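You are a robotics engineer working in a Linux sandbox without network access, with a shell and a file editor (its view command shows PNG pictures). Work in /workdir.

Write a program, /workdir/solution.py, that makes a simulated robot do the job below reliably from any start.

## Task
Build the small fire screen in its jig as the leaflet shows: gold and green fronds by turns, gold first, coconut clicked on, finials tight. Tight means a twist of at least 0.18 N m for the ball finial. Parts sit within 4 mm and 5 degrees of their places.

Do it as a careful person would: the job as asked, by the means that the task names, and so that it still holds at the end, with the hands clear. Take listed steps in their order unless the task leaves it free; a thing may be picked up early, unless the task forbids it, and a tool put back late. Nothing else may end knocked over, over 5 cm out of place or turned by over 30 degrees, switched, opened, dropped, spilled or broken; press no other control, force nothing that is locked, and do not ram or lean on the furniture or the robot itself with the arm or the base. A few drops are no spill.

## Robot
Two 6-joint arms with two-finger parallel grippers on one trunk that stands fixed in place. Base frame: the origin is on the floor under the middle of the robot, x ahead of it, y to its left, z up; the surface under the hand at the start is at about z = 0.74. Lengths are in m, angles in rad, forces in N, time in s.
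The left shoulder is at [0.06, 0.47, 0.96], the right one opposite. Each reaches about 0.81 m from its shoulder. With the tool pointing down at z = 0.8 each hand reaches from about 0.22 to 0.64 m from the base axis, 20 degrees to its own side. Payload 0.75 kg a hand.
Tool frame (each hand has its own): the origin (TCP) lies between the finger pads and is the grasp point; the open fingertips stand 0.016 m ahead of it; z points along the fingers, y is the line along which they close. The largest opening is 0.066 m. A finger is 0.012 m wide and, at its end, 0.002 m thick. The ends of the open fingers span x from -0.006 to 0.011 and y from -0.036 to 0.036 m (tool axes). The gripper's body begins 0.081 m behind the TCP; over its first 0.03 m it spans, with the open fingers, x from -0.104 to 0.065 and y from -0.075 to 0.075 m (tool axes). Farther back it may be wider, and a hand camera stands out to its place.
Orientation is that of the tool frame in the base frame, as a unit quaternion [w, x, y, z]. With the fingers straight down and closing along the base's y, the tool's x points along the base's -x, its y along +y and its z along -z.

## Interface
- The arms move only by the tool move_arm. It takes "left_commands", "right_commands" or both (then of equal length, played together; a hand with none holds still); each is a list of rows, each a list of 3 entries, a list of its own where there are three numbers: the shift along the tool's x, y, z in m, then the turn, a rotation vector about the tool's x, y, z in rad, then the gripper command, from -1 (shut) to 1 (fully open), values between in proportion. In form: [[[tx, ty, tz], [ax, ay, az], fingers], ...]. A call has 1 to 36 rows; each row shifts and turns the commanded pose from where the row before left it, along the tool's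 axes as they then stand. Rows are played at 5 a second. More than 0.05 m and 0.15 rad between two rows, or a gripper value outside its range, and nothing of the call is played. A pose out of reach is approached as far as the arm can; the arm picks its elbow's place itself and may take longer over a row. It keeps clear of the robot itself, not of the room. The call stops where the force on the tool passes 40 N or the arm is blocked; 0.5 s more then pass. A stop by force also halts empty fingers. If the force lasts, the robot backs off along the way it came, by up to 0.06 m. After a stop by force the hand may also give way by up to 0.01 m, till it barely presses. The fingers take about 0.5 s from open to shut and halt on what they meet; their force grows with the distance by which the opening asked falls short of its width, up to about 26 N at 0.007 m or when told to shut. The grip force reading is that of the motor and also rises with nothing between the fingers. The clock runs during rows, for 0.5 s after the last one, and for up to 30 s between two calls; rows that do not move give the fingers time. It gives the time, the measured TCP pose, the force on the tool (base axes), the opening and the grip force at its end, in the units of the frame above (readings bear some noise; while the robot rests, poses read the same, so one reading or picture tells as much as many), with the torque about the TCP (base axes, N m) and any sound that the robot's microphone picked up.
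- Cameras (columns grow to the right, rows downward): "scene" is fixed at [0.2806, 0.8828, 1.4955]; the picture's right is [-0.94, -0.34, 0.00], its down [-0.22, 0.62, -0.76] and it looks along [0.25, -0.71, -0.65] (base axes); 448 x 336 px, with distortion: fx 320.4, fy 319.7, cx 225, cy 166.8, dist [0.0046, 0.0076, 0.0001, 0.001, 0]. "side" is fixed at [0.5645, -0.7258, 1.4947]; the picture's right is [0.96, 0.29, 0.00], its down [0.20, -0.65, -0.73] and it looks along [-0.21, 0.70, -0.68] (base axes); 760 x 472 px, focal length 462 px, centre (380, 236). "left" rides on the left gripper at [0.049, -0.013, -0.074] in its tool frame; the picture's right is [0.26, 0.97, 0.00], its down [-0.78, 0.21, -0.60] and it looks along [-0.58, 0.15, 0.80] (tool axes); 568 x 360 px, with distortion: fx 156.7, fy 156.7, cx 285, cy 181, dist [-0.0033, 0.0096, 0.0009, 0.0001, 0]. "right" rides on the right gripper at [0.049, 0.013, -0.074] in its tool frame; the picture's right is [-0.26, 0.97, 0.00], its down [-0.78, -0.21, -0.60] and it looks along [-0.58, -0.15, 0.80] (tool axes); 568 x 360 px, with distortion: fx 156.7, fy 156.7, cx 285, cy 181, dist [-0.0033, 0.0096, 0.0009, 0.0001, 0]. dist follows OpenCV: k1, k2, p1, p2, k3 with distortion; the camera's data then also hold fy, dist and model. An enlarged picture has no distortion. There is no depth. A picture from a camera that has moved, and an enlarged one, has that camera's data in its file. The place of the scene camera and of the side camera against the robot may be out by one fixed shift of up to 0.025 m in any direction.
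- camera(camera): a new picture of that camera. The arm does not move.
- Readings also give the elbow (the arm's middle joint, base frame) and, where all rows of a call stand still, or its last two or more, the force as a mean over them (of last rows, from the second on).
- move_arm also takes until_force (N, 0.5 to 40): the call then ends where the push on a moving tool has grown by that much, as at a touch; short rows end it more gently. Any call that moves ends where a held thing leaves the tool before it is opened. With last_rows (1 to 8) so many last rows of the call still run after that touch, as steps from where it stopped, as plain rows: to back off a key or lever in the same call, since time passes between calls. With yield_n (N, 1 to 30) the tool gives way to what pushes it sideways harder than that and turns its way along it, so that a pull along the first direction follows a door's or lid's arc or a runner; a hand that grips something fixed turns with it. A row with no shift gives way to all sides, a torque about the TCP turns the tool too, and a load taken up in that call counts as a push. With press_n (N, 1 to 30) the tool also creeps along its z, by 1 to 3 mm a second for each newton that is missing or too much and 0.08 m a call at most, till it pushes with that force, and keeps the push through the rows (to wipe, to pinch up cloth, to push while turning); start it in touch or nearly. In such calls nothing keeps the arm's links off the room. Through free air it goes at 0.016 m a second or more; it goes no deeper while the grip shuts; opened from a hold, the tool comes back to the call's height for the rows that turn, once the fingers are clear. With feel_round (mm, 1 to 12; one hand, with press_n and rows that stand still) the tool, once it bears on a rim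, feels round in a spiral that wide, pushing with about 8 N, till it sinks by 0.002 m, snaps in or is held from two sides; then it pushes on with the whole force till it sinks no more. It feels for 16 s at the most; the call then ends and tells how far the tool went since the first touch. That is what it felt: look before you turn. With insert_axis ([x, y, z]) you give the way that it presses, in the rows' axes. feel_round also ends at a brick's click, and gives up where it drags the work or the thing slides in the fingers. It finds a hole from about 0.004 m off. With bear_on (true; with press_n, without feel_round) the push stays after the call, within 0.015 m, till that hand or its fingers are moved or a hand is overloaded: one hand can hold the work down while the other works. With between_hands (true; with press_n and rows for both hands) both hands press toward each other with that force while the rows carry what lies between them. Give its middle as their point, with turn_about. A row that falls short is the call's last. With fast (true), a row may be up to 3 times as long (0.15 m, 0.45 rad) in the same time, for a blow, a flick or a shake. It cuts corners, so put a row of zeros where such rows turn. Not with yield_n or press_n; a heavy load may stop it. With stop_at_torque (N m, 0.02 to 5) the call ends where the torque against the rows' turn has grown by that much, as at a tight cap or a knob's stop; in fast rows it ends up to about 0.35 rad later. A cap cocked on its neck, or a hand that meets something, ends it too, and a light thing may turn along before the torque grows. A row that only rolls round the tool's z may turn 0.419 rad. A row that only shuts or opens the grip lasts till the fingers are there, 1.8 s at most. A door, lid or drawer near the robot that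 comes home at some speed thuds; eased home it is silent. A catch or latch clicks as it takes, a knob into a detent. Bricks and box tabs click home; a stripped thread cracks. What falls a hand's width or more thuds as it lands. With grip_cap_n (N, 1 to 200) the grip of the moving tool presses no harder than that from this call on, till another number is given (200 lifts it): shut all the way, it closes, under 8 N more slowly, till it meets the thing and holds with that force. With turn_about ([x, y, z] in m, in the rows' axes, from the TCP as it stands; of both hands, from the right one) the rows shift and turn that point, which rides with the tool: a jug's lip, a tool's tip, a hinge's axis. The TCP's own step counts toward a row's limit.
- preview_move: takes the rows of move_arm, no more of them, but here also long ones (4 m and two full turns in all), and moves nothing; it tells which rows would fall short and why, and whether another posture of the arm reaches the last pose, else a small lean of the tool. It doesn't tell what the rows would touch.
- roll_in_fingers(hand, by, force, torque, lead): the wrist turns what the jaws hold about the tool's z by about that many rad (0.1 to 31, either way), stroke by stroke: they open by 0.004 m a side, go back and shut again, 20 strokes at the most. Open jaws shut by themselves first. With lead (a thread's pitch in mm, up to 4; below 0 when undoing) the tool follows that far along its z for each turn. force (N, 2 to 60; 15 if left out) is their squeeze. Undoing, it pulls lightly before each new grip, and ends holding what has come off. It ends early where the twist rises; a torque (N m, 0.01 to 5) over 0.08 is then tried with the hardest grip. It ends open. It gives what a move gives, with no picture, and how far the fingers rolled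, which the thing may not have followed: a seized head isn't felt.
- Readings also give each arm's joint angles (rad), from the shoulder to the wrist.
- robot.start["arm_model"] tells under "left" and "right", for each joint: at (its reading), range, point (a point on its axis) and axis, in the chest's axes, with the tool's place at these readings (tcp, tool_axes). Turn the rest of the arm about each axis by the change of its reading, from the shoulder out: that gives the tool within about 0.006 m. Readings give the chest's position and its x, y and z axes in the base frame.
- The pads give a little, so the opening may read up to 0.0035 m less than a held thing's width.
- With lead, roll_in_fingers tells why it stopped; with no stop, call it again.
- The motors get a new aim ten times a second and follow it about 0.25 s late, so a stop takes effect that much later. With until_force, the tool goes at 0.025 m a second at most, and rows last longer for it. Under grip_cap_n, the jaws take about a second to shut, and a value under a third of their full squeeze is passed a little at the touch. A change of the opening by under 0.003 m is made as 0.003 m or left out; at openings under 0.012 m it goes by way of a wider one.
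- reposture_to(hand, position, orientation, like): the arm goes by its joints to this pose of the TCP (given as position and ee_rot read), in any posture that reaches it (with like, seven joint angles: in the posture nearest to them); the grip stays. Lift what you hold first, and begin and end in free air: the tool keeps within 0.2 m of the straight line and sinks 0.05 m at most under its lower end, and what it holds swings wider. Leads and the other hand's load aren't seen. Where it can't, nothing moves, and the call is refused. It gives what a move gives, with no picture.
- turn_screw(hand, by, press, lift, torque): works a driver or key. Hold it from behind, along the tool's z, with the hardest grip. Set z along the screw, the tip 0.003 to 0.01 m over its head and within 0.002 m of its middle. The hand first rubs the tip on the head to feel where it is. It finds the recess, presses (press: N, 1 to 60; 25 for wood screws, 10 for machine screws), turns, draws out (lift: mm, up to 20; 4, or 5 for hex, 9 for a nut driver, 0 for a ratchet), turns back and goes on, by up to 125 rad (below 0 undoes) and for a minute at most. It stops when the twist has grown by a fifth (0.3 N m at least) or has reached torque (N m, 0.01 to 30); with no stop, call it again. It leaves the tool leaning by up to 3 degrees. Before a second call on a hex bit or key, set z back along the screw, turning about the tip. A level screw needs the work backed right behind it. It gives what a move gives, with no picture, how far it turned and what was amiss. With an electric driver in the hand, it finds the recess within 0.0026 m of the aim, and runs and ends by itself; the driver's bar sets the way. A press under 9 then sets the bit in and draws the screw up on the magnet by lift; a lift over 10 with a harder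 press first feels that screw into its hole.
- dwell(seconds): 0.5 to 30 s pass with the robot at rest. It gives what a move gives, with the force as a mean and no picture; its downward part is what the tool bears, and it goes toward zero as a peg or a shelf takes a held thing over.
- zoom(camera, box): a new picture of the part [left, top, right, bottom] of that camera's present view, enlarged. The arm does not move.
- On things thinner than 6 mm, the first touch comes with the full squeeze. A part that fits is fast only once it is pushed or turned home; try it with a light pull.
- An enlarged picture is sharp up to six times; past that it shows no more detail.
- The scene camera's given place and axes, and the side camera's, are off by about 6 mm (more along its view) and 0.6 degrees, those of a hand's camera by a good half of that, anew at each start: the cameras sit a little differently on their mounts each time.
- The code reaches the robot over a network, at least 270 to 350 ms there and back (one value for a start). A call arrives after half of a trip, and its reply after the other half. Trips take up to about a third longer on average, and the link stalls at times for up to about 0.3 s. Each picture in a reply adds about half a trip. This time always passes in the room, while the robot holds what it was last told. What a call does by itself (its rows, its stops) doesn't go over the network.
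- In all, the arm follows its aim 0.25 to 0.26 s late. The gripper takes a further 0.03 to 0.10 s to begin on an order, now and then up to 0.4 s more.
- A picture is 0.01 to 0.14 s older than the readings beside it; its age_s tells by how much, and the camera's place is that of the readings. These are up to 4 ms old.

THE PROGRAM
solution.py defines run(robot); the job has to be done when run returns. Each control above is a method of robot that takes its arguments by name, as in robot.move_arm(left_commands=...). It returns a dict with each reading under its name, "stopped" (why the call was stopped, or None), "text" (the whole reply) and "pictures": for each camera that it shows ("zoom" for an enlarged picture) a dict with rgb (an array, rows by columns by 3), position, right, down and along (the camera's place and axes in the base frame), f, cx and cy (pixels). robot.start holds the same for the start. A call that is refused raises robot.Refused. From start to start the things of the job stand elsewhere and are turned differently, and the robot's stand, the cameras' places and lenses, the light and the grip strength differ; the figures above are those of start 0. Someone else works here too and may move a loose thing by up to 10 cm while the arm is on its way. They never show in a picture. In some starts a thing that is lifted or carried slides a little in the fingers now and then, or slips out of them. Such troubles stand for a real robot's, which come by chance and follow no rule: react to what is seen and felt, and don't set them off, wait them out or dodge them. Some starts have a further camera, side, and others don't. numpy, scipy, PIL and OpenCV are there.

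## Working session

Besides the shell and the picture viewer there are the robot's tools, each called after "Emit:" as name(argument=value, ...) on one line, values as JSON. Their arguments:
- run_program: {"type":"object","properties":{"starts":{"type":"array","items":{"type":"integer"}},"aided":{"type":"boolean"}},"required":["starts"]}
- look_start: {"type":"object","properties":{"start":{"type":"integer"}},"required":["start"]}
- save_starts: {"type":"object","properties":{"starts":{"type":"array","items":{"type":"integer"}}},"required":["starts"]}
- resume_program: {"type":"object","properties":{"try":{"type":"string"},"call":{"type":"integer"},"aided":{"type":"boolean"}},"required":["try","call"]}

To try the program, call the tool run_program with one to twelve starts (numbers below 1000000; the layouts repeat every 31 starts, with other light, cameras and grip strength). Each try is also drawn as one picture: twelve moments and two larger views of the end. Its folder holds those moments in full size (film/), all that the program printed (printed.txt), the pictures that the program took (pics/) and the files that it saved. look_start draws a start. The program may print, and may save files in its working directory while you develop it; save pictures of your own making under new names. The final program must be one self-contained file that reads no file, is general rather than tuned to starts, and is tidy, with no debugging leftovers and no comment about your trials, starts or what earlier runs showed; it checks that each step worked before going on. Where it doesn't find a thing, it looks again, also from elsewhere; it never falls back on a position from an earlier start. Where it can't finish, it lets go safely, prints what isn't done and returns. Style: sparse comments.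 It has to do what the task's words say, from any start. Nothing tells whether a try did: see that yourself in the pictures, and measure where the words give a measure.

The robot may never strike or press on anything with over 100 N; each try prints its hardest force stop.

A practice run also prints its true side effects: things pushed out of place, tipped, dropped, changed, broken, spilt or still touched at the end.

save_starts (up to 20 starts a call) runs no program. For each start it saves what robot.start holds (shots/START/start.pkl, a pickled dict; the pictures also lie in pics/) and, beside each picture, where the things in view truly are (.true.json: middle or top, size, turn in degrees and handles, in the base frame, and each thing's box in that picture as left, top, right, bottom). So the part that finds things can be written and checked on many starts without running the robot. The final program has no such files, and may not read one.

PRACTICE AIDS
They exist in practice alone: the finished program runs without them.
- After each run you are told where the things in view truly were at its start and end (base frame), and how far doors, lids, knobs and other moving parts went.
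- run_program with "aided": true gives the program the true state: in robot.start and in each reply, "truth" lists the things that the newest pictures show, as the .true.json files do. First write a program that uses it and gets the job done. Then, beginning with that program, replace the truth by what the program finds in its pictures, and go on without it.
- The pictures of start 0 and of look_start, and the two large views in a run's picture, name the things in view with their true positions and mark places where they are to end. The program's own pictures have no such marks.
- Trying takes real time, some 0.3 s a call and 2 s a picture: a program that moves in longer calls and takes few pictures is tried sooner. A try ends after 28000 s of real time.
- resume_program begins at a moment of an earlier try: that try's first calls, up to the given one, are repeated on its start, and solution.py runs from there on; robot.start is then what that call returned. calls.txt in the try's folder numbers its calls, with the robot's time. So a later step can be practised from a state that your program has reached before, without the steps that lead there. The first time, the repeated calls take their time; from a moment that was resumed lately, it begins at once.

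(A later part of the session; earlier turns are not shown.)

```bash
cd /workdir; cat src/e_arm.py src/f_scene.py
```

```text
# ---------------------------------------------------------------- arms

UPPER_ARM, ELBOW_OFFSET, FOREARM, HAND = 0.30585, 0.19595, 0.3, 0.19974
LOWEST = np.array([-3.05, -1.81, 0.04, -3.05, -1.83, -3.05])
HIGHEST = np.array([3.05, 1.22, 3.1, 3.05, 2.19, 3.05])
SOFTNESS = np.array([2.4, 2.42, 2.23, 11.4, 6.4, 20.0]) * 1e-3  # rad per N m
WIDE_OPEN = 0.066
PLAY = doubt(0.2, 0.7)
FINGERS = [Shape([s.at(R=np.diag([1, side, 1])) for s in finger_shape()]) for side in (1, -1)]
PALM = Shape(palm_shape())
LINK = Shape([rod(ROBOT, 48, -45, 320, n=8, weight=0)])


def arm_links(q):
    """Poses of upper arm, forearm and tool as seen from the shoulder."""
    q = np.moveaxis(q, -1, 0)
    upper, fore = rz(q[0]) @ ry(q[1] + ELBOW_OFFSET), rz(q[0]) @ ry(q[1] + q[2])
    tool = fore @ rz(q[3]) @ ry(q[4]) @ rz(q[5])
    elbow = UPPER_ARM * upper[..., 2]
    return pose(upper), pose(fore, elbow), pose(tool, elbow + FOREARM * fore[..., 2] + HAND * tool[..., 2])


def joint_twists(q):
    """Axis and moment of each joint, one per row."""
    upper, fore, tool = arm_links(q)
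    elbow, wrist = fore[:3, 3], apply(tool, -HAND * EZ)
    axes = np.array([EZ, upper[:3, 1], upper[:3, 1], fore[:3, 2], fore[:3, :3] @ rz(q[3])[:, 1], tool[:3, 2]])
    return np.column_stack([axes, cross([0 * EZ, 0 * EZ, elbow, wrist, wrist, wrist], axes)])


def joint_torques(twists, point, force):
    return twists @ np.concatenate([cross(point, force), force])


def arm_angles(T, bend):
    """Joint angles for tool poses as seen from the shoulder, with the wrist bent to the side given by bend."""
    wrist = T[..., :3, 3] - HAND * T[..., :3, 2]
    d = np.clip(norm(wrist), 0.05, UPPER_ARM + FOREARM - 1e-9)
    lean = np.arctan2(norm(wrist[..., :2]), wrist[..., 2])
    upper = lean - np.arccos((UPPER_ARM ** 2 + d * d - FOREARM ** 2) / (2 * UPPER_ARM * d)) - ELBOW_OFFSET
    fore = lean + np.arccos((FOREARM ** 2 + d * d - UPPER_ARM ** 2) / (2 * FOREARM * d))
    waist = np.arctan2(wrist[..., 1], wrist[..., 0])
    W = np.swapaxes(rz(waist) @ ry(fore), -1, -2) @ T[..., :3, :3]
    angles = (waist, upper, fore - upper, np.arctan2(bend * W[..., 1, 2], bend * W[..., 0, 2]),
              bend * np.arccos(np.clip(W[..., 2, 2], -1, 1)), np.arctan2(bend * W[..., 2, 1], -bend * W[..., 2, 0]))
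    return np.stack(np.broadcast_arrays(*angles), -1)


def leeway(q):
    """How far the joints are from their limits, a straight elbow and a straight wrist."""
    limits = np.minimum(q - LOWEST, HIGHEST - q).min(-1)
    return np.minimum(limits, np.minimum(0.6 * (q[..., 2] - ELBOW_OFFSET - 0.2), np.abs(q[..., 4]) - 0.1))


class Joints(Frame):
    def __init__(self, parent, slot, q):
        super().__init__(parent.belief, parent, slot)
        self.q, self.offsets, self.cached = q, None, None

    def current(self):
        if self.offsets is not self.belief.values[self.slot]:
            self.offsets = self.belief.values[self.slot]
            self.cached = arm_links(self.q + self.offsets)[2], joint_twists(self.q + self.offsets).T
        return self.cached

    @property
    def local(self):
        return self.current()[0]

    def own_rates(self):
        return adjoint(self.parent.pose) @ self.current()[1]


class Arm:
    """Relates readings to true poses, and wanted joint angles to the commands that give them."""

    def __init__(self, belief, name, start):
        self.belief, self.name, self.side = belief, name, 1 if name == 'left' else -1
        self.signs = np.array([-self.side, 1, 1, -self.side, 1, -self.side])
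        self.shoulder = np.array([0.06, 0.47 * self.side, 0.96])
        s = self.side
        mount = pose(square_up([[0.257 * s, -0.7756, -0.5767], [0.9664, 0.206 * s, 0.153 * s], [0, -0.5966, 0.8025]]),
                     (0.0485, -0.013 * s, -0.0737))
        self.base = Frame(belief, None, belief.add(pose(p=self.shoulder), doubt(0.3, 4)))
        self.offsets = belief.add(np.zeros(6), np.diag(np.square([0.015, 0.015, 0.015, 0.033, 0.033, 0.033])))
        self.mount = belief.add(mount, doubt(0.5, (3.5, 3.5, 6)))
        self.play_slots = [belief.add(np.eye(4), PLAY) for _ in range(7)]
        self.held, self.pictured, self.opening = None, False, WIDE_OPEN
        self.sense, self.push = np.zeros(6), np.zeros(6)
        self.q = self.angles(start)
        self.read(start)
        self.commanded = self.command_for(self.q)

    def angles(self, reply):
        """The coarse joint readings, refined by the finer position reading."""
        q = np.delete(reply[self.name + '_joint angles'], 2) * self.signs
        tip, twists = arm_links(q)[2][:3, 3], joint_twists(q)
        J = twists[:, 3:] + cross(twists[:, :3], tip)
        return q + J @ np.linalg.solve(J.T @ J + 0.04 * np.eye(3), reply[self.name + '_position'] - self.shoulder - tip)

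    def read(self, reply):
        belief, q, old = self.belief, self.angles(reply), self.play_slots[0]
        travel = np.abs(q - self.q) @ [2, 2, 2, 1, 1, 1]
        if travel > 0.012:
            if self.pictured:
                self.play_slots, self.pictured = self.play_slots[1:] + [old], False
            belief.fade(old, self.play_slots[0], np.exp(-0.02 - 0.25 * travel), PLAY)
        self.q, self.width = q, reply[self.name + '_grip_width']
        self.tool = Frame(belief, Joints(self.base, self.offsets, q), self.play_slots[0])
        self.camera = Frame(belief, self.tool, self.mount)
        self.fingers = [Frame(belief, self.tool, offset=shift(y=side * self.width / 2), shape=shape)
                        for side, shape in zip((1, -1), FINGERS)]
        self.solids = self.fingers + [Frame(belief, self.tool, offset=np.eye(4), shape=PALM)]
        self.solids += [Frame(belief, None, offset=M, shape=LINK) for M in self.links(q)[:2]]
        if self.held:
            self.held.parent = self.tool

    def links(self, q):
        upper, fore, tool = (self.base.pose @ M for M in arm_links(q + self.belief.values[self.offsets]))
        return upper, fore, tool @ self.tool.local

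    def solve(self, T, bend=None):
        """The readings at which the tool truly has these poses."""
        offsets = self.belief.values[self.offsets]
        bend = np.sign(self.q[4] + offsets[4]) if bend is None else bend
        return arm_angles(inv(self.base.pose) @ T @ inv(self.tool.local), bend) - offsets

    def command_for(self, q):
        """The pose to command so that the soft joints come to rest at q despite weight, friction and the push."""
        upper, fore, tool = arm_links(q)
        twists, tip = joint_twists(q), tool[:3, 3]
        weights = [(7.75, apply(upper, 0.208 * EZ), 1), (7.26, apply(fore, 0.186 * EZ), 2),
                   (7.85, apply(tool, (-0.01, 0, -0.115)), 5)]
        if self.held:
            weights.append((self.held.weight, apply(tool @ self.held.local, self.held.balance), 5))
        load = sum(joint_torques(twists, point, -w * EZ) * (np.arange(6) <= last) for w, point, last in weights)
        load = load - joint_torques(twists, tip, self.push[3:]) - twists[:, :3] @ self.push[:3]
        friction = (np.array([2.8, 3.2, 2.7, 3.2, 3.7, 2.8]) + [0, 1.45, 1.1, 0, 0, 0] * np.abs(load)) * 1e-3
        return arm_links(q - SOFTNESS * load - [0, 0.0012, 0, 0, 0, 0] + self.sense * friction)[2]

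    def rows(self, path, openings):
        rows, last = [], self.q
        for q, opening in zip(path, openings):
            self.sense, last = np.clip(self.sense + (q - last) / 0.0003, -1, 1), q
            step = inv(self.commanded) @ self.command_for(q)
            step = blend(np.eye(4), step, 1 / max(1, norm(step[:3, 3]) / 0.0495, norm(rotvec(step)) / 0.149))
            rows.append([step[:3, 3].tolist(), rotvec(step).tolist(), float(np.clip(2 * opening / WIDE_OPEN - 1, -1, 1))])
            self.commanded, self.opening = self.commanded @ step, opening
        return rows

    def settle(self, trust):
        """Corrects the commanded pose, which is only reckoned, by where the free arm has come to rest."""
        self.commanded = blend(self.commanded, self.command_for(self.q), trust)


def paced(corners, pace):
    """Joint angles, one set per row, along straight joint moves with the tool going about pace a row."""
    path = []
    for a, b in zip(corners[:-1], corners[1:]):
        T = arm_links(np.linspace(a, b, 9))[2]
        steps = inv(T[:-1]) @ T[1:]
        turn = min(0.125, 5 * pace)
        count = max(8 * norm(steps[:, :3, 3]).max() / pace, 8 * norm(rotvec(steps)).max() / turn, np.abs(b - a).max() / 0.16)
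        path += list(np.linspace(a, b, int(count) + 2)[1:])
    before = path[-2] if len(path) > 1 else corners[0]
    return [0.7 * corners[0] + 0.3 * path[0], *path[:-1], 0.25 * before + 0.75 * path[-1], path[-1]]
# ---------------------------------------------------------------- the scene

WORKSPACE = np.array([(0.15, -0.85), (0.9, 0.9)])
TAKEN = MESH + 1


def colour_votes():
    """How much a pixel's label speaks for a material; the second half is for pixels that a known thing accounts for."""
    votes = 2 * np.eye(TAKEN) - 1
    votes[:, OTHER], votes[OTHER], votes[MESH] = -0.3, 0, -0.1
    for a, b, vote in [(COPPER, BRONZE, 0.9), (BRASS, GOLD, 0.6), (BRASS, WOOD, -0.6), (DARK, ROBOT, 0.5),
                       (DARK, STEEL, 0.5), (STEEL, ROBOT, 0.5), (MESH, BRASS, 1), (WHITE, DARK, 0), (WHITE, STEEL, 0.7)]:
        votes[a, b] = votes[b, a] = vote
    return np.hstack([votes, np.minimum(votes, -0.1)]).astype(np.float32)


VOTES = colour_votes()
SHOWN_AS = (((VOTES[:, :TAKEN] > 0) | (np.arange(TAKEN) == WHITE)[:, None]) @ 2 ** np.arange(TAKEN)).astype(np.uint16)


class Body(Frame):
    """A thing in the room; fixtures stand flat on the table and face the robot."""

    def __init__(self, belief, name, shape):
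        super().__init__(belief, None, belief.add(np.eye(4), 0), shape=shape)
        self.name, self.found = name, False

    @property
    def known(self):
        return self.found and getattr(self.parent, 'known', True)

    @property
    def middle(self):
        return apply(self.pose, self.shape.middle)

    def resting_poses(self, rng, count):
        return pose(rz(rng.uniform(-0.7, 0.7, count)), TABLE_Z * EZ)

    def looseness(self):
        """Deviations of a first guess at the pose, in degrees and mm along the base axes."""
        return np.array([0, 0, 2.5]), np.array([6, 6, 0])


class Part(Body):
    """A loose thing, with the places where it may be held."""

    def __init__(self, belief, name, shape, weight=0, holds=()):
        super().__init__(belief, name, shape)
        X = shape.middle + shape.half * np.random.default_rng(0).uniform(-1, 1, (8000, 3))
        self.weight, self.holds, self.balance = weight, holds, X[shape.distance(X, MM) < 0.3 * MM].mean(0)

    @cached_property
    def balls(self):
        return self.shape.balls(lambda X: 9 * MM if self.shape.half[2] > 0.1 < self.shape.half[0] else 3 * MM)

    @cached_property
    def grasps(self):
        """Tool poses in the part's frame: all ways of coming at each hold."""
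        tables, pitches = [], pose(ry(np.arange(0, 360, 12) * DEG))
        for frame, width, azimuths, depths, cost in self.holds:
            for depth in depths:
                G = (frame @ pose(rz(np.array(azimuths) * DEG)))[:, None] @ pitches @ shift(-3 * MM, 0, -depth * MM)
                G = G.reshape(-1, 4, 4)
                same = np.ones(len(G))
                tables.append(Rows(pose=G, width=same * width * MM, point=np.outer(same, frame[:3, 3]),
                                   cost=same * (cost + 0.04 * abs(depth - depths[0]))))
        return Rows.join(tables)

    def resting_poses(self, rng, count):
        faces = ConvexHull(self.shape.corners - self.balance).equations
        down = faces[:, :3]
        down = down[(-faces[:, 3:] * down @ down.T + faces[:, 3]).max(1) < 0.1 * MM]
        down = down[rng.integers(len(down), size=count)]
        R = rz(rng.uniform(-np.pi, np.pi, count)) @ ry(np.arctan2(norm(down[:, :2]), -down[:, 2]))
        R = R @ rz(-np.arctan2(down[:, 1], down[:, 0]))
        height = TABLE_Z + rng.choice([0, 0, 9, 18], count) * MM - (R[:, 2] @ self.shape.corners.T).min(1)
        return pose(R, height[:, None] * EZ)

    def looseness(self):
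        return np.array([4, 4, 5]), np.array([3, 3, 3])


class Clues:
    """The colour labels of a view, marked where known things hide or account for them."""

    def __init__(self, view, solids):
        self.view, self.C, self.stride = view, view.frame.pose, 3
        grid = np.moveaxis(np.indices(view.labels[::3, ::3].shape)[::-1], 0, -1) * 3 + 1.0
        self.rays = view.rays(grid) @ self.C[:3, :3].T
        self.depth, self.labels = np.full(grid.shape[:2], np.inf), view.labels.copy()
        self.add(solids)

    def add(self, solids):
        depth, material, _ = (v.reshape(self.depth.shape) for v in first_hits(solids, self.C[:3, 3], self.rays.reshape(-1, 3)))
        self.depth = np.minimum(self.depth, depth)
        alike = SHOWN_AS[material]
        for axis in (0, 1):
            alike = alike.repeat(3, axis)
            alike = alike | np.roll(alike, 2, axis) | np.roll(alike, -2, axis)
        rows, columns = self.labels.shape
        taken = (alike[:rows, :columns] >> self.view.labels) & 1 > 0
        self.labels[taken] = self.view.labels[taken] + TAKEN

    def votes(self, X, materials, table):
        local = apply(inv(self.C).astype(np.float32), X)
        uv = self.view.project(local)
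        u, v = np.clip(uv + 0.5, 0, self.view.size - 1).astype(int).T
        shown = self.view.inside(uv) & (norm(local) < self.depth[v // 3, u // 3] + 8 * MM)
        return table[materials, self.labels[v, u]] * shown

    def sightings(self, material, heights, rng):
        """Points at these heights that random free pixels of this colour may show."""
        v, u = np.nonzero((VOTES[material] > 0.55)[self.labels])
        if len(u) == 0:
            return np.zeros((len(heights), 3))
        i = rng.integers(len(u), size=len(heights))
        rays = self.view.rays(np.stack([u[i], v[i]], -1)) @ self.C[:3, :3].T
        return self.C[:3, 3] + rays * (heights[:, None] - self.C[2, 3]) / np.minimum(rays[:, 2:], -1e-3)


def in_workspace(X):
    return ((X[..., :2] > WORKSPACE[0]) & (X[..., :2] < WORKSPACE[1])).all(-1)


def as_solids(frames):
    return [(f.shape, f.pose, -0.15 * MM if isinstance(f, Body) else 1.2 * MM) for f in frames]


def table_pixels(view):
    C, uv = view.frame.pose, np.indices(view.size // 5).reshape(2, -1).T * 5
    rays = view.rays(uv) @ C[:3, :3].T
    X = C[:3, 3] + rays * (TABLE_Z - C[2, 3]) / np.minimum(rays[:, 2:], -1e-3)
    free = np.isinf(first_hits(as_solids(view.robot), C[:3, 3], rays)[0])
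    u, v = uv[free & (np.abs(X[:, :2] - (0.5, 0)) < (0.2, 0.55)).all(1)].T
    return view.rgb[v, u]


class Scene:
    def __init__(self):
        self.belief, self.bodies, self.rng = Belief(), [], np.random.default_rng(0)
        self.ground = Frame(self.belief, None, offset=np.eye(4))

    def known(self):
        return [b for b in self.bodies if b.known]

    def family(self, body):
        return [body] + [k for b in self.bodies if b.parent is body and b.found for k in self.family(b)]

    def edges(self, view, bodies, most=150):
        """For each body in view, its visible edge points and its twist against the camera per error."""
        solids = [(b.shape, b.pose, -0.15 * MM) for b in bodies]
        solids += as_solids([f for f in self.known() + view.robot if f not in bodies])
        p, camera = visible_points(view, view.frame.pose, solids, range(len(bodies)), 4, most), view.frame.rates()
        return [(b, p[p.solid == k], b.rates() - camera) for k, b in enumerate(bodies) if np.sum(p.solid == k) > 2]

    def fit(self, views, bodies, tries=24, shrink=1.0):
        """Aligns the bodies' edges with the pictures; tells the share of each outline that was found, and its length."""
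        belief, start, modes = self.belief, self.belief.values, None
        widest, matches = np.inf, {b: (0.0, 0.0) for b in bodies}
        while widest > 6:
            seen = [(view, *e) for view in views for e in self.edges(view, bodies)]
            if not seen:
                belief.values = start
                return matches
            if modes is None:
                modes = belief.modes(np.concatenate([rates for *_, rates in seen]))
                z = np.zeros(modes.shape[1])
            widest = 0
            for view, _, p, rates in seen:
                p.J = p.rate @ (rates @ modes)
                reach = 2.5 * shrink * np.percentile(norm(p.J), 80)
                p.offset, p.score, p.noise = edge_candidates(view, p, np.hypot(reach, 3 + 2 * np.median(p.noise)))
                widest = max(widest, reach)
            p = Rows.join([p for _, _, p, _ in seen])
            data = p.J, p.offset + (p.J @ z)[:, None], p.score, p.weight, p.noise
            if shrink == 1:
                z = search(*data, self.rng, tries)
            z, H, like = climb(*data, z[None], [min(0.04, 0.25 * shrink) * k * norm(p.J) for k in (2, 1, 0.5, 0)])
            belief.nudge(start, modes @ z)
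            shrink /= 4
        belief.P += modes @ (np.linalg.inv(H) - np.eye(len(z))) @ modes.T
        for k, body in enumerate(bodies):
            rim = (p.solid == k) & p.rim
            if rim.any():
                matches[body] = np.average(like[rim] > 0.1, weights=p.span[rim]), p.span[rim].sum()
        self.last = seen, like  #dev
        return matches

    def guesses(self, body, clues, count=3):
        """The poses of a body, with what rides on it, that best agree with the colours seen."""
        rng, home = self.rng, inv(body.pose)
        samples = [(k, *k.shape.surface(80 if k is body else 80 // len(self.family(body)))) for k in self.family(body)]
        points = np.concatenate([apply(home @ k.pose, X) for k, X, _ in samples])
        materials = np.concatenate([m for *_, m in samples])
        table = np.where(VOTES[materials].max(0) > 0.8, np.maximum(VOTES, 0), VOTES)

        def merit(M):
            X, m = apply(M, points).reshape(-1, 3).astype(np.float32), np.tile(materials, len(M))
            return sum(c.votes(X, m, table) for c in clues).reshape(len(M), -1).mean(1) - 9 * ~in_workspace(M[:, :3, 3])

        M = body.resting_poses(rng, 3000).repeat(8, 0)
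        pick, source = rng.integers(len(points), size=len(M)), rng.integers(len(clues), size=len(M))
        X = (M[:, :3, :3] @ points[pick, :, None])[..., 0] + M[:, :3, 3]
        spots = X.copy()
        for k, material in itertools.product(range(len(clues)), set(materials)):
            i = (source == k) & (materials[pick] == material)
            spots[i] = clues[k].sightings(material, X[i, 2], rng)
        M[:, :2, 3] += (spots - X)[:, :2]
        chance = np.maximum(sum(c.votes(spots, materials[pick], table) for c in clues) * in_workspace(spots), 0.01) ** 3
        M = M[rng.choice(len(M), 1500, replace=False, p=chance / chance.sum())]
        score, (turn, move) = merit(M), body.looseness()
        for keep, step in zip(np.geomspace(60, 8, 14).astype(int), np.geomspace(2, 0.25, 14)):
            best = np.argsort(-score)[:keep]
            M, score, n = M[best], score[best], 240 // keep
            middle = apply(M, body.shape.middle[None])
            R = Rotation.from_rotvec(rng.normal(size=(keep * n, 3)) * turn * DEG * step).as_matrix().reshape(keep, n, 3, 3)
            trial = pose(R, middle + rng.normal(size=(keep, n, 3)) * move * MM * step) @ pose(p=-middle) @ M[:, None]
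            s = merit(trial.reshape(-1, 4, 4)).reshape(keep, n)
            better = s.max(1) > score
            M[better], score[better] = trial[np.arange(keep), s.argmax(1)][better], s.max(1)[better]
            X = apply(M, points[::8])
            twins = norm(X[:, None] - X).mean(-1) < 0.15 * body.shape.reach
            score[(twins & (score > score[:, None])).any(1)] = -np.inf
        self.scores = [(round(float(score[i]), 1), (M[i, :3, 3] * 1e3).astype(int).tolist()) for i in np.argsort(-score)[:count]]  #dev
        return [(M[i], score[i]) for i in np.argsort(-score)[:count] if score[i] > max(0, 0.6 * score.max())]

    def try_pose(self, body, M, views):
        """Fits a body from a guess; returns how well it matches and the belief that would follow."""
        state, (turn, move) = self.belief.state(), body.looseness()
        covariance = doubt(turn, move, pose(M[:3, :3].T, body.shape.middle))
        body.put(self.ground, M, covariance)
        share, length = overall(self.fit(views, self.family(body), 40))
        if not self.known():
            self.belief.retract(body.slot, M, covariance)
        outcome = self.belief.state()
        self.belief.restore(state)
        return share, length, outcome

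    def find(self, body, clues, least, shortest):
        trials = [self.try_pose(body, M, [c.view for c in clues]) for M, _ in self.guesses(body, clues, 2)]
        share, length, outcome = max(trials, key=lambda t: (t[0] - 0.4) * t[1], default=(0, 0, None))
        note('find', body.name, [np.round(t[:2], 2) for t in trials], self.scores)  #dev
        body.found = share > least and length > shortest
        if body.found:
            self.belief.restore(outcome)
            for c in clues:
                c.add(as_solids(self.family(body)))

    def register(self, views, landmarks):
        """Calibrates arms and cameras on the landmarks, view by view; returns the views that agree."""
        agreed = []
        for view in views + views:
            if view in agreed:
                continue
            if self.known():
                state = self.belief.state()
                share, length = overall(self.fit([view], self.known(), 60))
                note('register', view.camera, round(share, 2), round(length))  #dev
                if share < 0.55 or length < 250:
                    self.belief.restore(state)
                    continue
            agreed = agreed + [view] if self.known() else [view]
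            for body in landmarks:
                if not body.found:
                    self.find(body, self.clues(agreed), 0.65, 500)
        return agreed

    def clues(self, views):
        return [Clues(view, as_solids(self.known() + view.robot)) for view in views]


def overall(matches):
    share, length = np.array(list(matches.values())).T
    return share @ length / (length.sum() + 1e-9), length.sum()
```

```bash
cd /workdir; cat src/g_plan.py; cat dev/lib.py dev/rec.py
```

```text
# ---------------------------------------------------------------- planning

BACK_OFF = 45 * MM
PIVOT_TORQUE = 0.08  # N m that the pads bear about the closing line
ROOM = Shape(room_shape())
FINGER_BALLS = FINGERS[0].balls(lambda X: 2.8 * MM - 0.08 * X[:, 2])
PALM_BALLS = PALM.balls(lambda X: 9 * MM + 0.1 * np.maximum(-0.11 - X[:, 2], 0))
PAD_POINTS = np.array([(2.5 + 0.07 * z + s * (10 - 0.27 * z), 0.092 * (15.5 - z), z)
                       for z in (15, 11, 6, 0, -7, -15, -25, -36, -48) for s in np.linspace(-1, 1, 5)]) * MM


class Trouble(Exception):
    """A move could not be planned or did not work out."""


def opening_for(width):
    return np.maximum(width + 11 * MM, 17 * MM)


def hand_balls(opening):
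    """Balls round hands of these openings, in the tool's frame."""
    finger = FINGER_BALLS[0] + np.multiply.outer(opening, EY / 2)[..., None, :]
    palm = np.broadcast_to(PALM_BALLS[0], finger.shape[:-2] + PALM_BALLS[0].shape)
    return np.concatenate([finger, finger * (1, -1, 1), palm], -2), np.concatenate([FINGER_BALLS[1]] * 2 + [PALM_BALLS[1]])


def arm_balls(upper, fore):
    line = np.linspace(0.04, FOREARM, 7)[:, None] * EZ
    return np.concatenate([apply(upper, line[3:]), apply(fore, line)], -2), np.full(11, 0.05)


def gap(solids, X, radii, limit):
    """Least clearance, up to limit, of each set of balls along the first axis."""
    flat, radii = X.reshape(-1, 3), np.broadcast_to(radii, X.shape[:-1]).ravel()
    least, pad = radii + limit, radii.max() + limit
    low, high = flat.min(0) - pad, flat.max(0) + pad
    for shape, M, _ in solids:
        middle, half = apply(M, shape.middle), np.abs(M[:3, :3]) @ shape.half
        if (middle - half < high).all() and (middle + half > low).all():
            i = np.flatnonzero((flat[:, 2] - least < middle[2] + half[2]) & (np.abs(flat[:, 1] - middle[1]) < half[1] + least))
            least[i] = shape.distance(apply(inv(M), flat[i]), least[i])
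    return (least - radii).reshape(len(X), -1).min(1)


def crowding(clearance):
    return np.where(clearance > -0.8 * MM, 3 * np.exp(-clearance / (2.5 * MM)), np.inf)


class Station:
    """What it costs each grip to take or leave a part at each of some poses; clearances are checked on demand."""

    def __init__(self, planner, part, grips, poses, way, solids):
        self.planner, self.part, self.grips, self.poses, self.way, self.solids = planner, part, grips, poses, way, solids
        shape = len(grips), len(poses)
        self.cost, self.q, self.checked = np.full(shape, np.inf), np.zeros(shape + (6,)), np.zeros(shape, bool)
        wrists = np.swapaxes(apply(poses, grips.pose[:, :3, 3] - HAND * grips.pose[:, :3, 2]), 0, 1)
        for k, arm in enumerate(planner.arms):
            g, i = np.nonzero((grips.arm == k)[:, None] & (norm(wrists - arm.shoulder) < 0.61) & (wrists[..., 2] > TABLE_Z + 0.07))
            T = poses[i] @ grips.pose[g]
            lever = (poses[i, :3, :3] @ (part.balance - grips.point[g])[..., None])[..., 0]
            strain = (part.weight * np.sum(cross(lever, EZ) * T[:, :3, 1], 1) / PIVOT_TORQUE) ** 2
            for bend in (1, -1):
                q = arm.solve(T, bend)
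                j = np.flatnonzero(leeway(q) > 0.04)
                others = arm.solve(self.sweep(T[j])[:, 3:], bend)
                free, swing = np.minimum(leeway(q[j]), leeway(others).min(1)), np.abs(others - q[j, None]).max((1, 2))
                cost = 3 * np.exp(-free / 0.12) + swing ** 2 + 3 * strain[j] + 0.05 * np.abs(q[j][:, [3, 5]]).sum(1) + (bend < 0)
                better = (free > 0.04) & (swing < 1.3) & (cost < self.cost[g[j], i[j]])
                j = j[better]
                self.cost[g[j], i[j]], self.q[g[j], i[j]] = cost[better], q[j]

    def sweep(self, T):
        """Tool poses: at the part, three on the way back from it, then along the part's way."""
        backs = [T @ shift(z=-k * BACK_OFF) for k in (0, 0.25, 0.6, 1)]
        return np.stack(backs + [pose(p=step) @ T for step in self.way], 1)

    def check(self, g, i):
        """Adds the cost of tight clearances; true if the first entry already had it."""
        done, new = self.checked[g[0], i[0]], np.unique(np.stack([g, i])[:, ~self.checked[g, i]], axis=1)
        if not done:
            g, i = new
            grips, shape = self.grips[g], self.part.shape
            T, (X, radii) = self.sweep(self.poses[i] @ grips.pose), hand_balls(opening_for(grips.width))
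            clear = gap(self.solids, apply(T, X[:, None]), radii, 0.012)
            for k, arm in enumerate(self.planner.arms):
                j = grips.arm == k
                if j.any():
                    clear[j] = np.minimum(clear[j], gap(self.solids, *arm_balls(*arm.links(self.q[g[j], i[j]])[:2]), 0.012))
            itself, pads = [(shape, np.eye(4), 0)], PAD_POINTS + np.outer(grips.width, EY / 2)[:, None]
            own = gap(itself, apply(self.sweep(grips.pose)[:, :4], X[:, None]), radii, 0.003)
            pinch = gap(itself, apply(grips.pose, np.concatenate([pads, pads * (1, -1, 1)], 1)), 0, 0.001)
            self.cost[g, i] += crowding(clear) + np.where(grips.taken, 0, np.where(pinch > -0.7 * MM, crowding(own) - 0.9, np.inf))
            self.checked[g, i] = True
        return done

    def best(self, g):
        return g, self.cost[g].argmin(-1)

    def variety(self, count):
        """Some good grips that differ from each other."""
        bias = self.grips.cost + 1.5 * np.log(self.planner.rng.random(len(self.grips)))
        for _ in range(25):
            total = bias + self.cost.min(1)
            g, i = self.best(np.argsort(total)[:min(count, np.isfinite(total).sum())])
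            new = ~self.checked[g, i]
            if not new.any():
                break
            self.check(g[new], i[new])
        return g[self.checked[g, i] & np.isfinite(self.cost[g, i])]


class Leg:
    """One grip on a part, from where it is taken to where it is left."""

    def __init__(self, kind, source, g, goal, h, i):
        self.kind, self.grip, self.arm = kind, goal.grips[h], goal.planner.arms[goal.grips.arm[h]]
        self.q_from, self.way_out = source.q[g], source.way
        self.q_to, self.target, self.way_in = goal.q[h, i], goal.poses[i], goal.way


def upward(height):
    return np.outer(np.linspace(0, height, int(height / 0.03) + 2)[1:], EZ)


class Planner:
    def __init__(self, scene, arms):
        self.scene, self.arms, self.rng = scene, arms, scene.rng

    def solids(self, *left_out):
        return as_solids([b for b in self.scene.known() if b not in left_out]) + [(ROOM, np.eye(4), 0)]

    def grips(self, part):
        """The part's grasps for either arm; for a held part, the first is the grip that it is in."""
        tables = [Rows(**vars(part.grasps), arm=np.full(len(part.grasps), k), taken=np.zeros(len(part.grasps), bool))
                  for k in range(2)]
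        grips = Rows.join([tables[0][:1]] + tables)
        for k, arm in enumerate(self.arms):
            if arm.held is part:
                grips.pose[0], grips.width[0], grips.arm[0], grips.taken[0] = inv(part.local), arm.grip.width, k, True
                grips.point[0], grips.cost[0] = apply(inv(part.local) @ inv(arm.grip.pose), arm.grip.point), 0
        return grips

    def way_out(self, part):
        """Shifts that lift a part clear; one that lies under something is first drawn sideways."""
        if part.parent is not self.scene.ground:
            return upward(part.sunk + 12 * MM)
        X, solids = apply(part.pose, part.shape.surface(300)[0]), self.solids(part)
        sideways = [0 * EZ] + [rz(a) @ EX * d for d in (0.015, 0.03, 0.05, 0.08) for a in np.arange(12) * np.pi / 6]
        ways = np.array([[*np.linspace(h * EZ, h * EZ + s, 5), *np.linspace(h * EZ + s, 0.07 * EZ + s, 7)[1:]]
                         for s in sideways for h in (0.004, 0.012, 0.024)])
        if gap(solids, X + ways[0][:, None], 0, 0.004).min() > 2 * MM:
            return upward(0.03)
        clear = gap(solids, X[::2] + ways.reshape(-1, 1, 3), 0, 0.004).reshape(len(ways), -1)
        return ways[np.argmin(np.sum((0.004 - clear) ** 2, 1) + 3e-4 * norm(ways[:, -1, :2]))][::2]

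    def free_poses(self, part, keep_clear, count=120):
        """Resting poses on open stretches of the table and the jig."""
        jig, rng = self.scene.jig, self.rng
        M = part.resting_poses(rng, 4000)
        M = M[part.rests_well(M)]
        M[:, :2, 3] = jig.pose[:2, 3] + rng.uniform((-0.25, -0.6), (0.12, 0.6), (len(M), 2)) - apply(M, part.shape.middle[None])[:, 0, :2]
        X = apply(M, part.shape.surface(40)[0])
        local = apply(inv(jig.pose), X)
        on_jig = (np.abs(local[..., :2]) < (0.08, 0.14)).all((1, 2))
        on_table = ((local[..., 0] > -0.25) & (np.abs(local[..., 1]) < 0.6)).all(1)
        drop = TABLE_Z + 10 * MM * on_jig - (M[:, 2, :3] @ part.shape.corners.T).min(1) - M[:, 2, 3]
        M[:, 2, 3] += drop
        X[..., 2] += drop[:, None]
        others = self.solids(part, jig)[:-1] + keep_clear
        clear = np.minimum(gap(others, X, 0, 0.02), np.where(on_jig, 1, gap(as_solids([jig]), X, 0, 0.02)))
        return M[on_table & (clear > 0.015)][:count]

    def meeting_poses(self, part, count=500):
        middle = self.rng.uniform((0.25, -0.15, 0.95), (0.45, 0.2, 1.2), (count, 3))
        return pose(Rotation.random(count, self.rng).as_matrix(), middle) @ pose(p=-part.balance)

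    def hands_apart(self, givers, takers):
        """Cost of each pair of grips for being on the part at the same time."""
        X, radii = hand_balls(opening_for(takers.width))
        X = apply(np.stack([takers.pose @ shift(z=-k * BACK_OFF) for k in (0, 0.4, 1)], 1), X[:, None])
        clear = []
        for G, opening in zip(givers.pose, opening_for(givers.width)):
            hands = [(shape, G @ shift(y=side * opening / 2, z=-back), 0)
                     for shape, side in zip(FINGERS + [PALM], (1, -1, 0)) for back in (0, 0.6 * BACK_OFF)]
            clear.append(gap(hands, X, radii, 0.03))
        return crowding((np.array(clear) - 4 * MM) / 2.5)

    def relay(self, kind, source, goal, a, b, poses):
        """The cheapest two legs by way of one of the poses: handed over there, or laid down and taken anew."""
        grips = source.grips
        if min(len(a), len(b), len(poses)) == 0:
            return np.inf, []
        middle = Station(self, source.part, grips[np.concatenate([a, b])], poses, upward(0.025), source.solids)
        pair = (grips.cost + source.cost.min(1))[a, None] + (grips.cost + goal.cost.min(1))[b]
        if kind == 'hand over':
            pair += np.where(grips.arm[a, None] == grips.arm[b], np.inf, self.hands_apart(grips[a], grips[b]))
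        for _ in range(30):
            total = pair[..., None] + middle.cost[:len(a), None] + middle.cost[len(a):]
            flat = total.reshape(-1, len(poses))
            i = np.argsort(flat.min(0))[:25]
            g, h = np.unravel_index(flat[:, i].argmin(0), pair.shape)
            if np.isinf(total[g[0], h[0], i[0]]):
                break
            if middle.check(g, i) & middle.check(h + len(a), i):
                first = Leg(kind, source, source.best(a[g[0]]), middle, g[0], i[0])
                second = Leg('fit', middle, (h[0] + len(a), i[0]), goal, *goal.best(b[h[0]]))
                if kind != 'hand over' or self.arms_apart(first, second):
                    return total[g[0], h[0], i[0]] + 2, [first, second]
                middle.cost[g[0], i[0]] = np.inf
        return np.inf, []

    def arms_apart(self, first, second):
        giver, taker = first.arm.links(first.q_to), second.arm.links(second.q_from)
        return all(gap([(LINK, one[1], 0), (PALM, one[2], 0)], *arm_balls(other[0][None], other[1][None]), 0.05) > 0.04
                   for one, other in ((giver, taker), (taker, giver)))

    def legs(self, part, targets, depth, shun=(), aside=None):
        """How to bring a part to one of the target poses; with aside, only out of the way of those solids."""
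        grips, solids = self.grips(part), self.solids(part)
        for G in shun:
            D = inv(G) @ grips.pose[1:]
            grips.cost[1:] += 3 * np.exp(-norm(rotvec(D)) / 0.4 - norm(D[:, :3, 3]) / 0.02)
        held = grips.taken[0]
        source = Station(self, part, grips, part.pose[None], upward(0.01) if held else self.way_out(part), solids)
        if held:
            source.cost[:, 0], source.checked[:] = np.where(grips.taken, 0, np.inf), True
        goal, plans = Station(self, part, grips, targets, upward(depth + 10 * MM), solids), [(np.inf, [])]
        for _ in range(0 if aside else 40):
            total = grips.cost + source.cost.min(1) + goal.cost.min(1)
            g = np.argsort(total)[:min(50, np.isfinite(total).sum())]
            if len(g) == 0:
                break
            if source.check(*source.best(g)) & goal.check(*goal.best(g)):
                plans.append((total[g[0]], [Leg('fit', source, source.best(g[0]), goal, *goal.best(g[0]))]))
                break
        if plans[-1][0] > 7:
            a, b = source.variety(60), goal.variety(60)
            spots = self.free_poses(part, aside or [])
            plans.append(self.relay('lay down', source, goal, a, b, spots))
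            if not aside:
                plans.append(self.relay('hand over', source, goal, a, b, self.meeting_poses(part)))
            if np.isinf([cost for cost, _ in plans]).all() and (aside or len(b)):
                plans.append(self.relay('lay down', source, source, a, a, spots))
            note('relay', len(a), len(b), len(spots))  #dev
        self.cost, legs = min(plans, key=lambda plan: plan[0])
        note('plan', part.name, np.array([c for c, _ in plans[1:]]), [describe(leg) for leg in legs])  #dev
        if not legs:
            raise Trouble(f'no grip brings the {part.name} to its place')
        return legs

    def route(self, arm, goal, opening):
        """Corners of a clear path in joint space; the wrist straightens only in free air, as a move of its own."""
        other = self.arms[1 - self.arms.index(arm)]
        solids = self.solids(arm.held) + as_solids(other.solids)
        X, radii = hand_balls(opening)
        carried = len(X)
        if arm.held:
            X, radii = np.concatenate([X, apply(arm.held.local, arm.held.balls[0])]), np.concatenate([radii, arm.held.balls[1]])

        def clearance(q):
            upper, fore, tool = arm.links(q)
            Y, (limbs, thickness) = apply(tool, X), arm_balls(upper, fore)
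            clear = gap(solids, np.concatenate([Y, limbs], 1), np.concatenate([radii, thickness]), 0.02)
            own = np.concatenate([apply(inv(upper), Y), apply(inv(fore), Y[:, carried:])], 1)
            return np.minimum(clear, gap([(LINK, np.eye(4), 0)], own, 0, 0.02))

        def sweep(a, b):
            return norm(apply(arm.links(a)[2], X[::6]) - apply(arm.links(b)[2], X[::6])).max(-1)

        def passable(q):
            wanted = np.min([c - 1.5 * MM + 0.08 * sweep(q, end) for c, end in zip(tight, ends)], 0)
            return clearance(q) > np.minimum(wanted, 0.016)

        def open_edge(a, b):
            line = np.linspace(a, b, 5)
            line = np.linspace(a, b, int(4 * sweep(line[1:], line[:-1]).max() / 0.015) + 4)[1:-1]
            return passable(line[1::5]).all() and passable(line).all()

        ends = np.array([arm.q, goal])
        tight, rng = clearance(ends), self.rng
        if arm.q[4] * goal[4] > 0 and open_edge(*ends):
            return list(ends)
        for count in (24, 60, 120):
            side = rng.integers(2, size=count)
            moves = rng.uniform((-0.7, -0.5, 0), (0.3, 0.5, 1), (count, 3)) * rng.uniform(0.03, 0.3, (count, 1))
            side[:8], moves[:8] = [0, 1] * 4, np.outer(np.repeat([0.03, 0.07, 0.13, 0.22], 2), EZ)
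            raised = arm.solve(pose(p=moves) @ arm.links(ends[side])[2], np.sign(ends[side, 4]))
            mix = rng.random((count, 1)) + 0.25 * rng.normal(size=(count, 6))
            between = mix * ends[0] + (1 - mix) * ends[1] + rng.normal(size=(count, 6)) * count / 200
            between[:, 1:3] += rng.uniform((-0.9, 0), (-0.1, 0.6), (count, 2))
            flips = between[:count // 3 * (arm.q[4] * goal[4] < 0)] * (1, 1, 1, 1, 0, 1)
            nodes = np.concatenate([raised, between] + [flips + (0, 0, 0, 0, bend, 0) for bend in (0.25, -0.25)])
            nodes = np.concatenate([ends, nodes[(leeway(nodes) > 0.03) & passable(nodes)]])
            change = np.abs(nodes[:, None] - nodes)
            length = norm(change * (2, 2, 2, 1, 1, 0.7)) + 0.2
            length[(np.outer(nodes[:, 4], nodes[:, 4]) < 0) & (np.delete(change, 4, -1).max(-1) > 0)] = np.inf
            cleared = set()
            for _ in range(3 * count):
                distance, before = dijkstra(length, indices=1, return_predecessors=True)
                if np.isinf(distance[0]):
                    break
                path = [0]
                while path[-1] != 1:
                    path.append(before[path[-1]])
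                for i, j in zip(path, path[1:]):
                    if (i, j) not in cleared and not open_edge(nodes[i], nodes[j]):
                        length[i, j] = length[j, i] = np.inf
                        length[[i, j]] += 0.15
                        break
                    cleared.add((i, j))
                else:
                    return list(nodes[path])
        raise Trouble(f'no clear path for the {arm.name} arm')
import os
os.environ['OPENBLAS_NUM_THREADS']='1'
import glob,pickle,json,re,time,sys
NOTE=[print]
def note(*a): NOTE[0](*a)
for _f in sorted(glob.glob('/workdir/src/[a-y]_*.py')): exec(compile(open(_f).read(),_f,'exec'))
from ms import tile,rect
def calls(run):
    out=[];f=open(f'/workdir/runs/{run}/calls.pkl','rb')
    try:
        while 1: out.append(pickle.load(f))
    except EOFError: pass
    files=sorted([x for x in glob.glob(f'/workdir/runs/{run}/pics/*.png') if '/000_' not in x],key=lambda s:int(s.split('/')[-1].split('_')[0]))
    k=0;last=None
    for c in out:
        if 'left_position' in c['r']: last=c['r']
        c['last']=last
        if c['name'] in('zoom','camera') and k<len(files): c['file']=files[k];k+=1
    return out
def getview(c):
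    p=dict(list(c['r']['pictures'].values())[0]); p['rgb']=np.ascontiguousarray(cv2.imread(c['file'])[:,:,::-1])
    return mkview(p,c['kw']['camera'])
def mkview(p,cam):
    p=dict(p)
    if 'dist' in p:
        K=np.array([[p['f'],0,p['cx']-.5],[0,p['fy'],p['cy']-.5],[0,0,1]]);K2=K.copy();K2[1,1]=p['f']
        p['rgb']=cv2.undistort(p['rgb'],K,np.array(p['dist']),None,K2)
    v=View(p,cam); v.p=p; return v
def draw(view,p,scale=1,good=None):
    im=cv2.resize(view.rgb[:,:,::-1],None,fx=scale,fy=scale,interpolation=cv2.INTER_CUBIC)
    for k,u in enumerate(p.uv):
        x,y=np.round((u+.5)*scale-.5).astype(int)
        col=((0,255,0) if p.rim[k] else (255,255,0)) if good is None or good[k] else (255,0,255)
        if 0<=y<im.shape[0] and 0<=x<im.shape[1]: im[y:y+1+(scale>1),x:x+1+(scale>1)]=col
    return im
def planar(x,y,yaw,z=TABLE_Z): return pose(rz(yaw),(x,y,z))
def from_truth(tr):
    "rack poses from the true part places"
    g=lambda n:[t for t in tr if t['name']==n]; c=lambda n:np.array(g(n)[0]['centre'])
    out={}
    yaw=(g('plain copper rail')[0]['yaw']+90)*DEG
    out['rail_rack']=planar(*c('plain copper rail')[:2],yaw)@shift(.045)
    for col,sg in(('gold',1),('green',-1)):
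        yaw=np.median([t['yaw']+90 for t in tr if col in t['name']])*DEG
        out[col+'_rack']=planar(*c(f'arching {col} frond')[:2],yaw)@shift(-.035,-sg*.047)
    u=g('copper upright'); out['foot_rack']=planar(*np.mean([t['centre'][:2] for t in u],0),(u[0]['yaw']+90)*DEG)
    out['panel_rack']=planar(*c('brass mesh panel')[:2],g('brass mesh panel')[0]['yaw']*DEG)
    return out
"records all calls of a run"
import os,pickle,time,numpy as np,cv2
class Rec:
    def __init__(s,robot,n=0):
        s.robot=robot; s.start=robot.start; s.Refused=robot.Refused; s.n=n; s.t0=time.time(); s.time=robot.start.get('time_s',0); s.truth=robot.start.get('truth')
        s.num=int(os.getcwd().split('start')[-1].split('_')[0])
        s.f=open('log.txt','w'); s.save('start',{},robot.start)
    def log(s,*a):
        print(f'[{s.n} {s.time:.0f}s c{time.process_time():.0f}]',*a,file=s.f,flush=True)
    def save(s,name,kw,r):
        d={k:v for k,v in r.items() if k!='pictures'}
        d['pictures']={c:{k:v for k,v in p.items() if k!='rgb'} for c,p in r.get('pictures',{}).items()}
        with open('calls.pkl','ab') as f: pickle.dump(dict(name=name,kw=kw,r=d,n=s.n,wall=time.time()-s.t0),f)
    def __getattr__(s,name):
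        if name.startswith('_'): raise AttributeError(name)
        def call(**kw):
            try: r=getattr(s.robot,name)(**kw)
            except s.Refused as e: s.log('REFUSED',name,e); raise
            s.n+=1; s.time=r.get('time_s',s.time)
            if r.get('truth'): s.truth=r['truth']
            if r['stopped']: s.log('STOP',name,r['stopped'])
            s.save(name,kw,r); return r
        return call
```

```bash
cd /workdir; cat dev/e3.py dev/s1.py dev/s4.py
```

```text
from lib import *
from rec import Rec
np.set_printoptions(suppress=True,linewidth=200,precision=2)
def aim(p,head,pitch,roll=0): return pose(rz(head*DEG)@ry(np.pi-pitch*DEG)@rz(roll*DEG),p)
def survey_poses(s):
    return [aim((.30,.20*s,1.15),-20*s,20),aim((.50,.30*s,1.15),-20*s,20,140*s),aim((.46,.56*s,1.12),-60*s,25),aim((.36,.55*s,1.15),0,15),aim((.24,.36*s,1.10),-45*s,45)]
def run(robot):
    r=Rec(robot); B=Belief(); arms=[Arm(B,n,r.start) for n in('left','right')]
    def play(paths,trust=.5):
        n=max(map(len,paths.values()))
        rep=r.move_arm(**{a.name+'_commands':a.rows(p+[p[-1]]*(n-len(p)),[a.opening]*n) for a,p in paths.items()})
        for a in arms: a.read(rep)
        for a,p in paths.items():
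            E=arm_links(a.q)[2][:3,3]-arm_links(p[-1])[2][:3,3]
            r.log(a.name,n,'dq',(a.q-p[-1])*1e3,'mm',E*1e3,'q',a.q); a.settle(trust)
    def shot(c):
        H,W=r.start['pictures'][c]['rgb'].shape[:2]; r.zoom(camera=c,box=[0,0,W,H])
    play({a:paced([a.q,a.q-[0,.25,0,0,0,0]],.04) for a in arms},1)
    for k in range(5):
        play({a:paced([a.q,a.solve(survey_poses(a.side)[k])],.04) for a in arms})
        for a in arms: shot(a.name)
        if k==3:
            for c,p in r.start['pictures'].items():
                if c in('scene','side'):
                    v=View(p,c); u=v.project(apply(inv(v.told),np.array(list(itertools.product((.25,.75),(-.6,.75),(.74,.9))))))
                    lo,hi=np.maximum(u.min(0),0),np.minimum(u.max(0),v.size); r.zoom(camera=c,box=[int(x) for x in(*lo,*hi)])
    if r.num<33:
        a=arms[1]; rng=np.random.default_rng(1)
        T=aim((.45,-.1,1.1),40,45); play({a:paced([a.q,a.solve(T)],.04)})
        for k in range(10): play({a:paced([a.q,a.solve(shift(*rng.normal(size=3)*(.002 if k%2 else .01))@a.tool.pose)],.01)})
        r.log('singular')
        for q3,q4,q5 in((0,-.6,0),(1.5,.6,-1.5),(-1,-.5,-1.5),(1,.9,1),(0,1,0)):
            q=a.q.copy(); q[3:]=q3,q4,q5; play({a:paced([a.q,q],.04)},0)
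from lib import *
np.set_printoptions(suppress=True,linewidth=200,precision=2)
SH={n:Shape(eval(n+'_shape()')) for n in 'easel jig rail_rack gold_rack green_rack foot_rack panel_rack socketed_rail plain_rail upright panel foot trunk finial coconut'.split()}
for k in range(4):
    for c,sg in(('gold',1),('green',-1)): SH[f'{c}{k}']=Shape(frond_shape(k,sg))
def load(run):
    cs=calls(run); S=Scene(); B=S.belief; st=cs[0]['r']; arms={n:Arm(B,n,st) for n in('left','right')}
    cams={c:Frame(B,None,B.add(camera_pose(p),doubt(.6,14))) for c,p in st['pictures'].items() if c not in arms}
    N={}
    def add(n,sh=None,parent=None,M=None,cov=0):
        b=N[n]=Body(B,n,SH[sh or n]); S.bodies.append(b)
        if parent: b.put(N[parent],M,cov); b.found=True
    for n in 'rail_rack jig green_rack gold_rack foot_rack panel_rack'.split(): add(n)
    add('socketed_rail',None,'rail_rack',shift(.045,0,.035),doubt(.1,.3)); add('plain_rail',None,'rail_rack',shift(-.045,0,.035),doubt(.1,.3))
    for k,(x,y) in enumerate(UPRIGHT_PEGS): add(f'u{k}','upright','foot_rack',shift(x*MM,y*MM,.018),doubt(.1,.3))
    add('panel',None,'panel_rack',shift(0,0,.018),doubt((1.5,.05,.3),(1,1,.2)))
    for c,sg in(('gold',1),('green',-1)):
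        for k,(x,z) in enumerate(FROND_POSTS): add(f'{c}{k}',None,c+'_rack',pose(rx(-sg*2.5*DEG),(x*MM,0,z*MM+.0004)),doubt(.4,.3))
    V=[]
    for c in cs[1:19]:
        if 'left_position' in c['r']:
            for a in arms.values(): a.read(c['r'])
        if 'file' in c:
            p=dict(c['r']['pictures']['zoom']); p['rgb']=np.ascontiguousarray(cv2.imread(c['file'])[:,:,::-1]); n=c['kw']['camera']
            if n in arms: arms[n].pictured=True
            V.append(View(p,n,arms[n].camera if n in arms else cams[n],arms['left'].solids+arms['right'].solids))
    for n in set(v.camera for v in V):
        cast=colour_cast(np.concatenate([table_pixels(v) for v in V if v.camera==n]))
        for v in V:
            if v.camera==n: v.cast=cast
    V.sort(key=lambda v:v.camera not in arms)
    return S,N,arms,V,cs
LC=np.array([(255,0,255),(160,110,60),(120,180,220),(50,50,50),(130,130,130),(255,255,255),(40,80,200),(0,255,255),(30,50,110),(0,160,255),(0,200,0),(0,0,0),(0,100,100)],np.uint8)
def labimg(l): return np.where((l>=TAKEN)[...,None],LC[l%TAKEN]//4+96,LC[l%TAKEN]).astype(np.uint8)
def overlay(S,v,bodies=None,scale=1):
    e=S.edges(v,bodies or S.known())
    return draw(v,Rows.join([p for _,p,_ in e]),scale) if e else cv2.resize(v.rgb[:,:,::-1],None,fx=scale,fy=scale)
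def survey(S,N,arms,V,verbose=True):
    NOTE[0]=print if verbose else lambda *a:0
    for n,k in(('left',0),('right',5)):
        for v in [v for v in V if v.camera==n][:3]: note('fingers',overall(S.fit([v],v.robot[k:k+2])),S.belief.values[arms[n].mount][:3,3]*1e3)
    reg=S.register(V,S.bodies[:2]); clues=S.clues(V)
    for b in S.bodies[:6]: b.found or S.find(b,clues,.55,500)
    st=S.belief.state(); m=S.fit(V,S.known(),shrink=.1); S.belief.restore(st); seen,like=S.last
    p=Rows.join([p for _,_,p,_ in seen]); vi=np.concatenate([[V.index(v)]*len(p) for v,_,p,_ in seen])
    print('   ',np.array([overall({k:m[k] for k in S.family(b)})[0] for b in S.bodies[:6] if b.found]),np.array([np.average(like[(vi==k)&p.rim]>.1,weights=p.span[(vi==k)&p.rim]) for k in range(len(V))]),np.array([m[b][0] for b in S.bodies[6:] if b in m]).min().round(2))
    return reg
if __name__=='__main__':
  for s in sys.argv[1:]:
    t=time.time(); S,N,arms,V,cs=load('007_start'+s)
    reg=survey(S,N,arms,V,len(sys.argv)<4)
    T=from_truth(cs[0]['r']['truth']); print(len(reg),round(time.time()-t,1),*[((N[k].pose[:2,3]-M[:2,3])*1e3).astype(int) if N[k].found else None for k,M in T.items()],N['jig'].pose[:2,3]*1e3)
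    cv2.imwrite('../v/a.png',tile([overlay(S,v) for v in V[2:8]],3))
from lib import *
ims=[]
for s in (0,1,2,3,5,6,12,13):
    cs=calls(f'005_start{s}'); n=[int(l.split()[2]) for l in open(f'../runs/005_start{s}/log.txt') if 'finials' in l and ' pic ' in l]
    if not n: continue
    n=n[0]
    im=cv2.imread([c for c in cs if c['n']==n][0]['file']); ims.append(cv2.resize(im,(456,283),interpolation=cv2.INTER_AREA))
cv2.imwrite('../v/a.png',tile(ims,4))
ims=[]
for s in (31,32,33,37,40,41):
    V,J=pickle.load(open(f'/tmp/v{s}.pkl','rb')); st=[]
    for rgb,f,c,C in V:
        a=np.arange(-1.0,.85,.003); b=np.arange(1.05,.05,-.003); X=np.stack(np.broadcast_arrays(b[:,None],-a[None],.74),-1); l=apply(inv(C),X); u=(c+f*l[...,:2]/np.maximum(l[...,2:],1e-3)).astype(np.float32)
        im=cv2.remap(rgb[:,:,::-1].astype(np.float32),u[...,0],u[...,1],cv2.INTER_LINEAR,borderValue=(np.nan,)*3)
        if f<160: im[(u[...,1]>135)&((abs(u[...,0]-290)>40)|(u[...,1]>250))]=np.nan
        st.append(im)
    im=np.nan_to_num(np.nanmedian(st,0)).astype(np.uint8)
    for g in np.arange(-10,11)*.1: im[::4,int((g+1.0)/.003)%len(a)]=255; im[int((1.05-g)/.003)%len(b) if g>.06 else 0,::4]=255
    ims.append(im)
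cv2.imwrite('../v/b.png',tile(ims,2))
```

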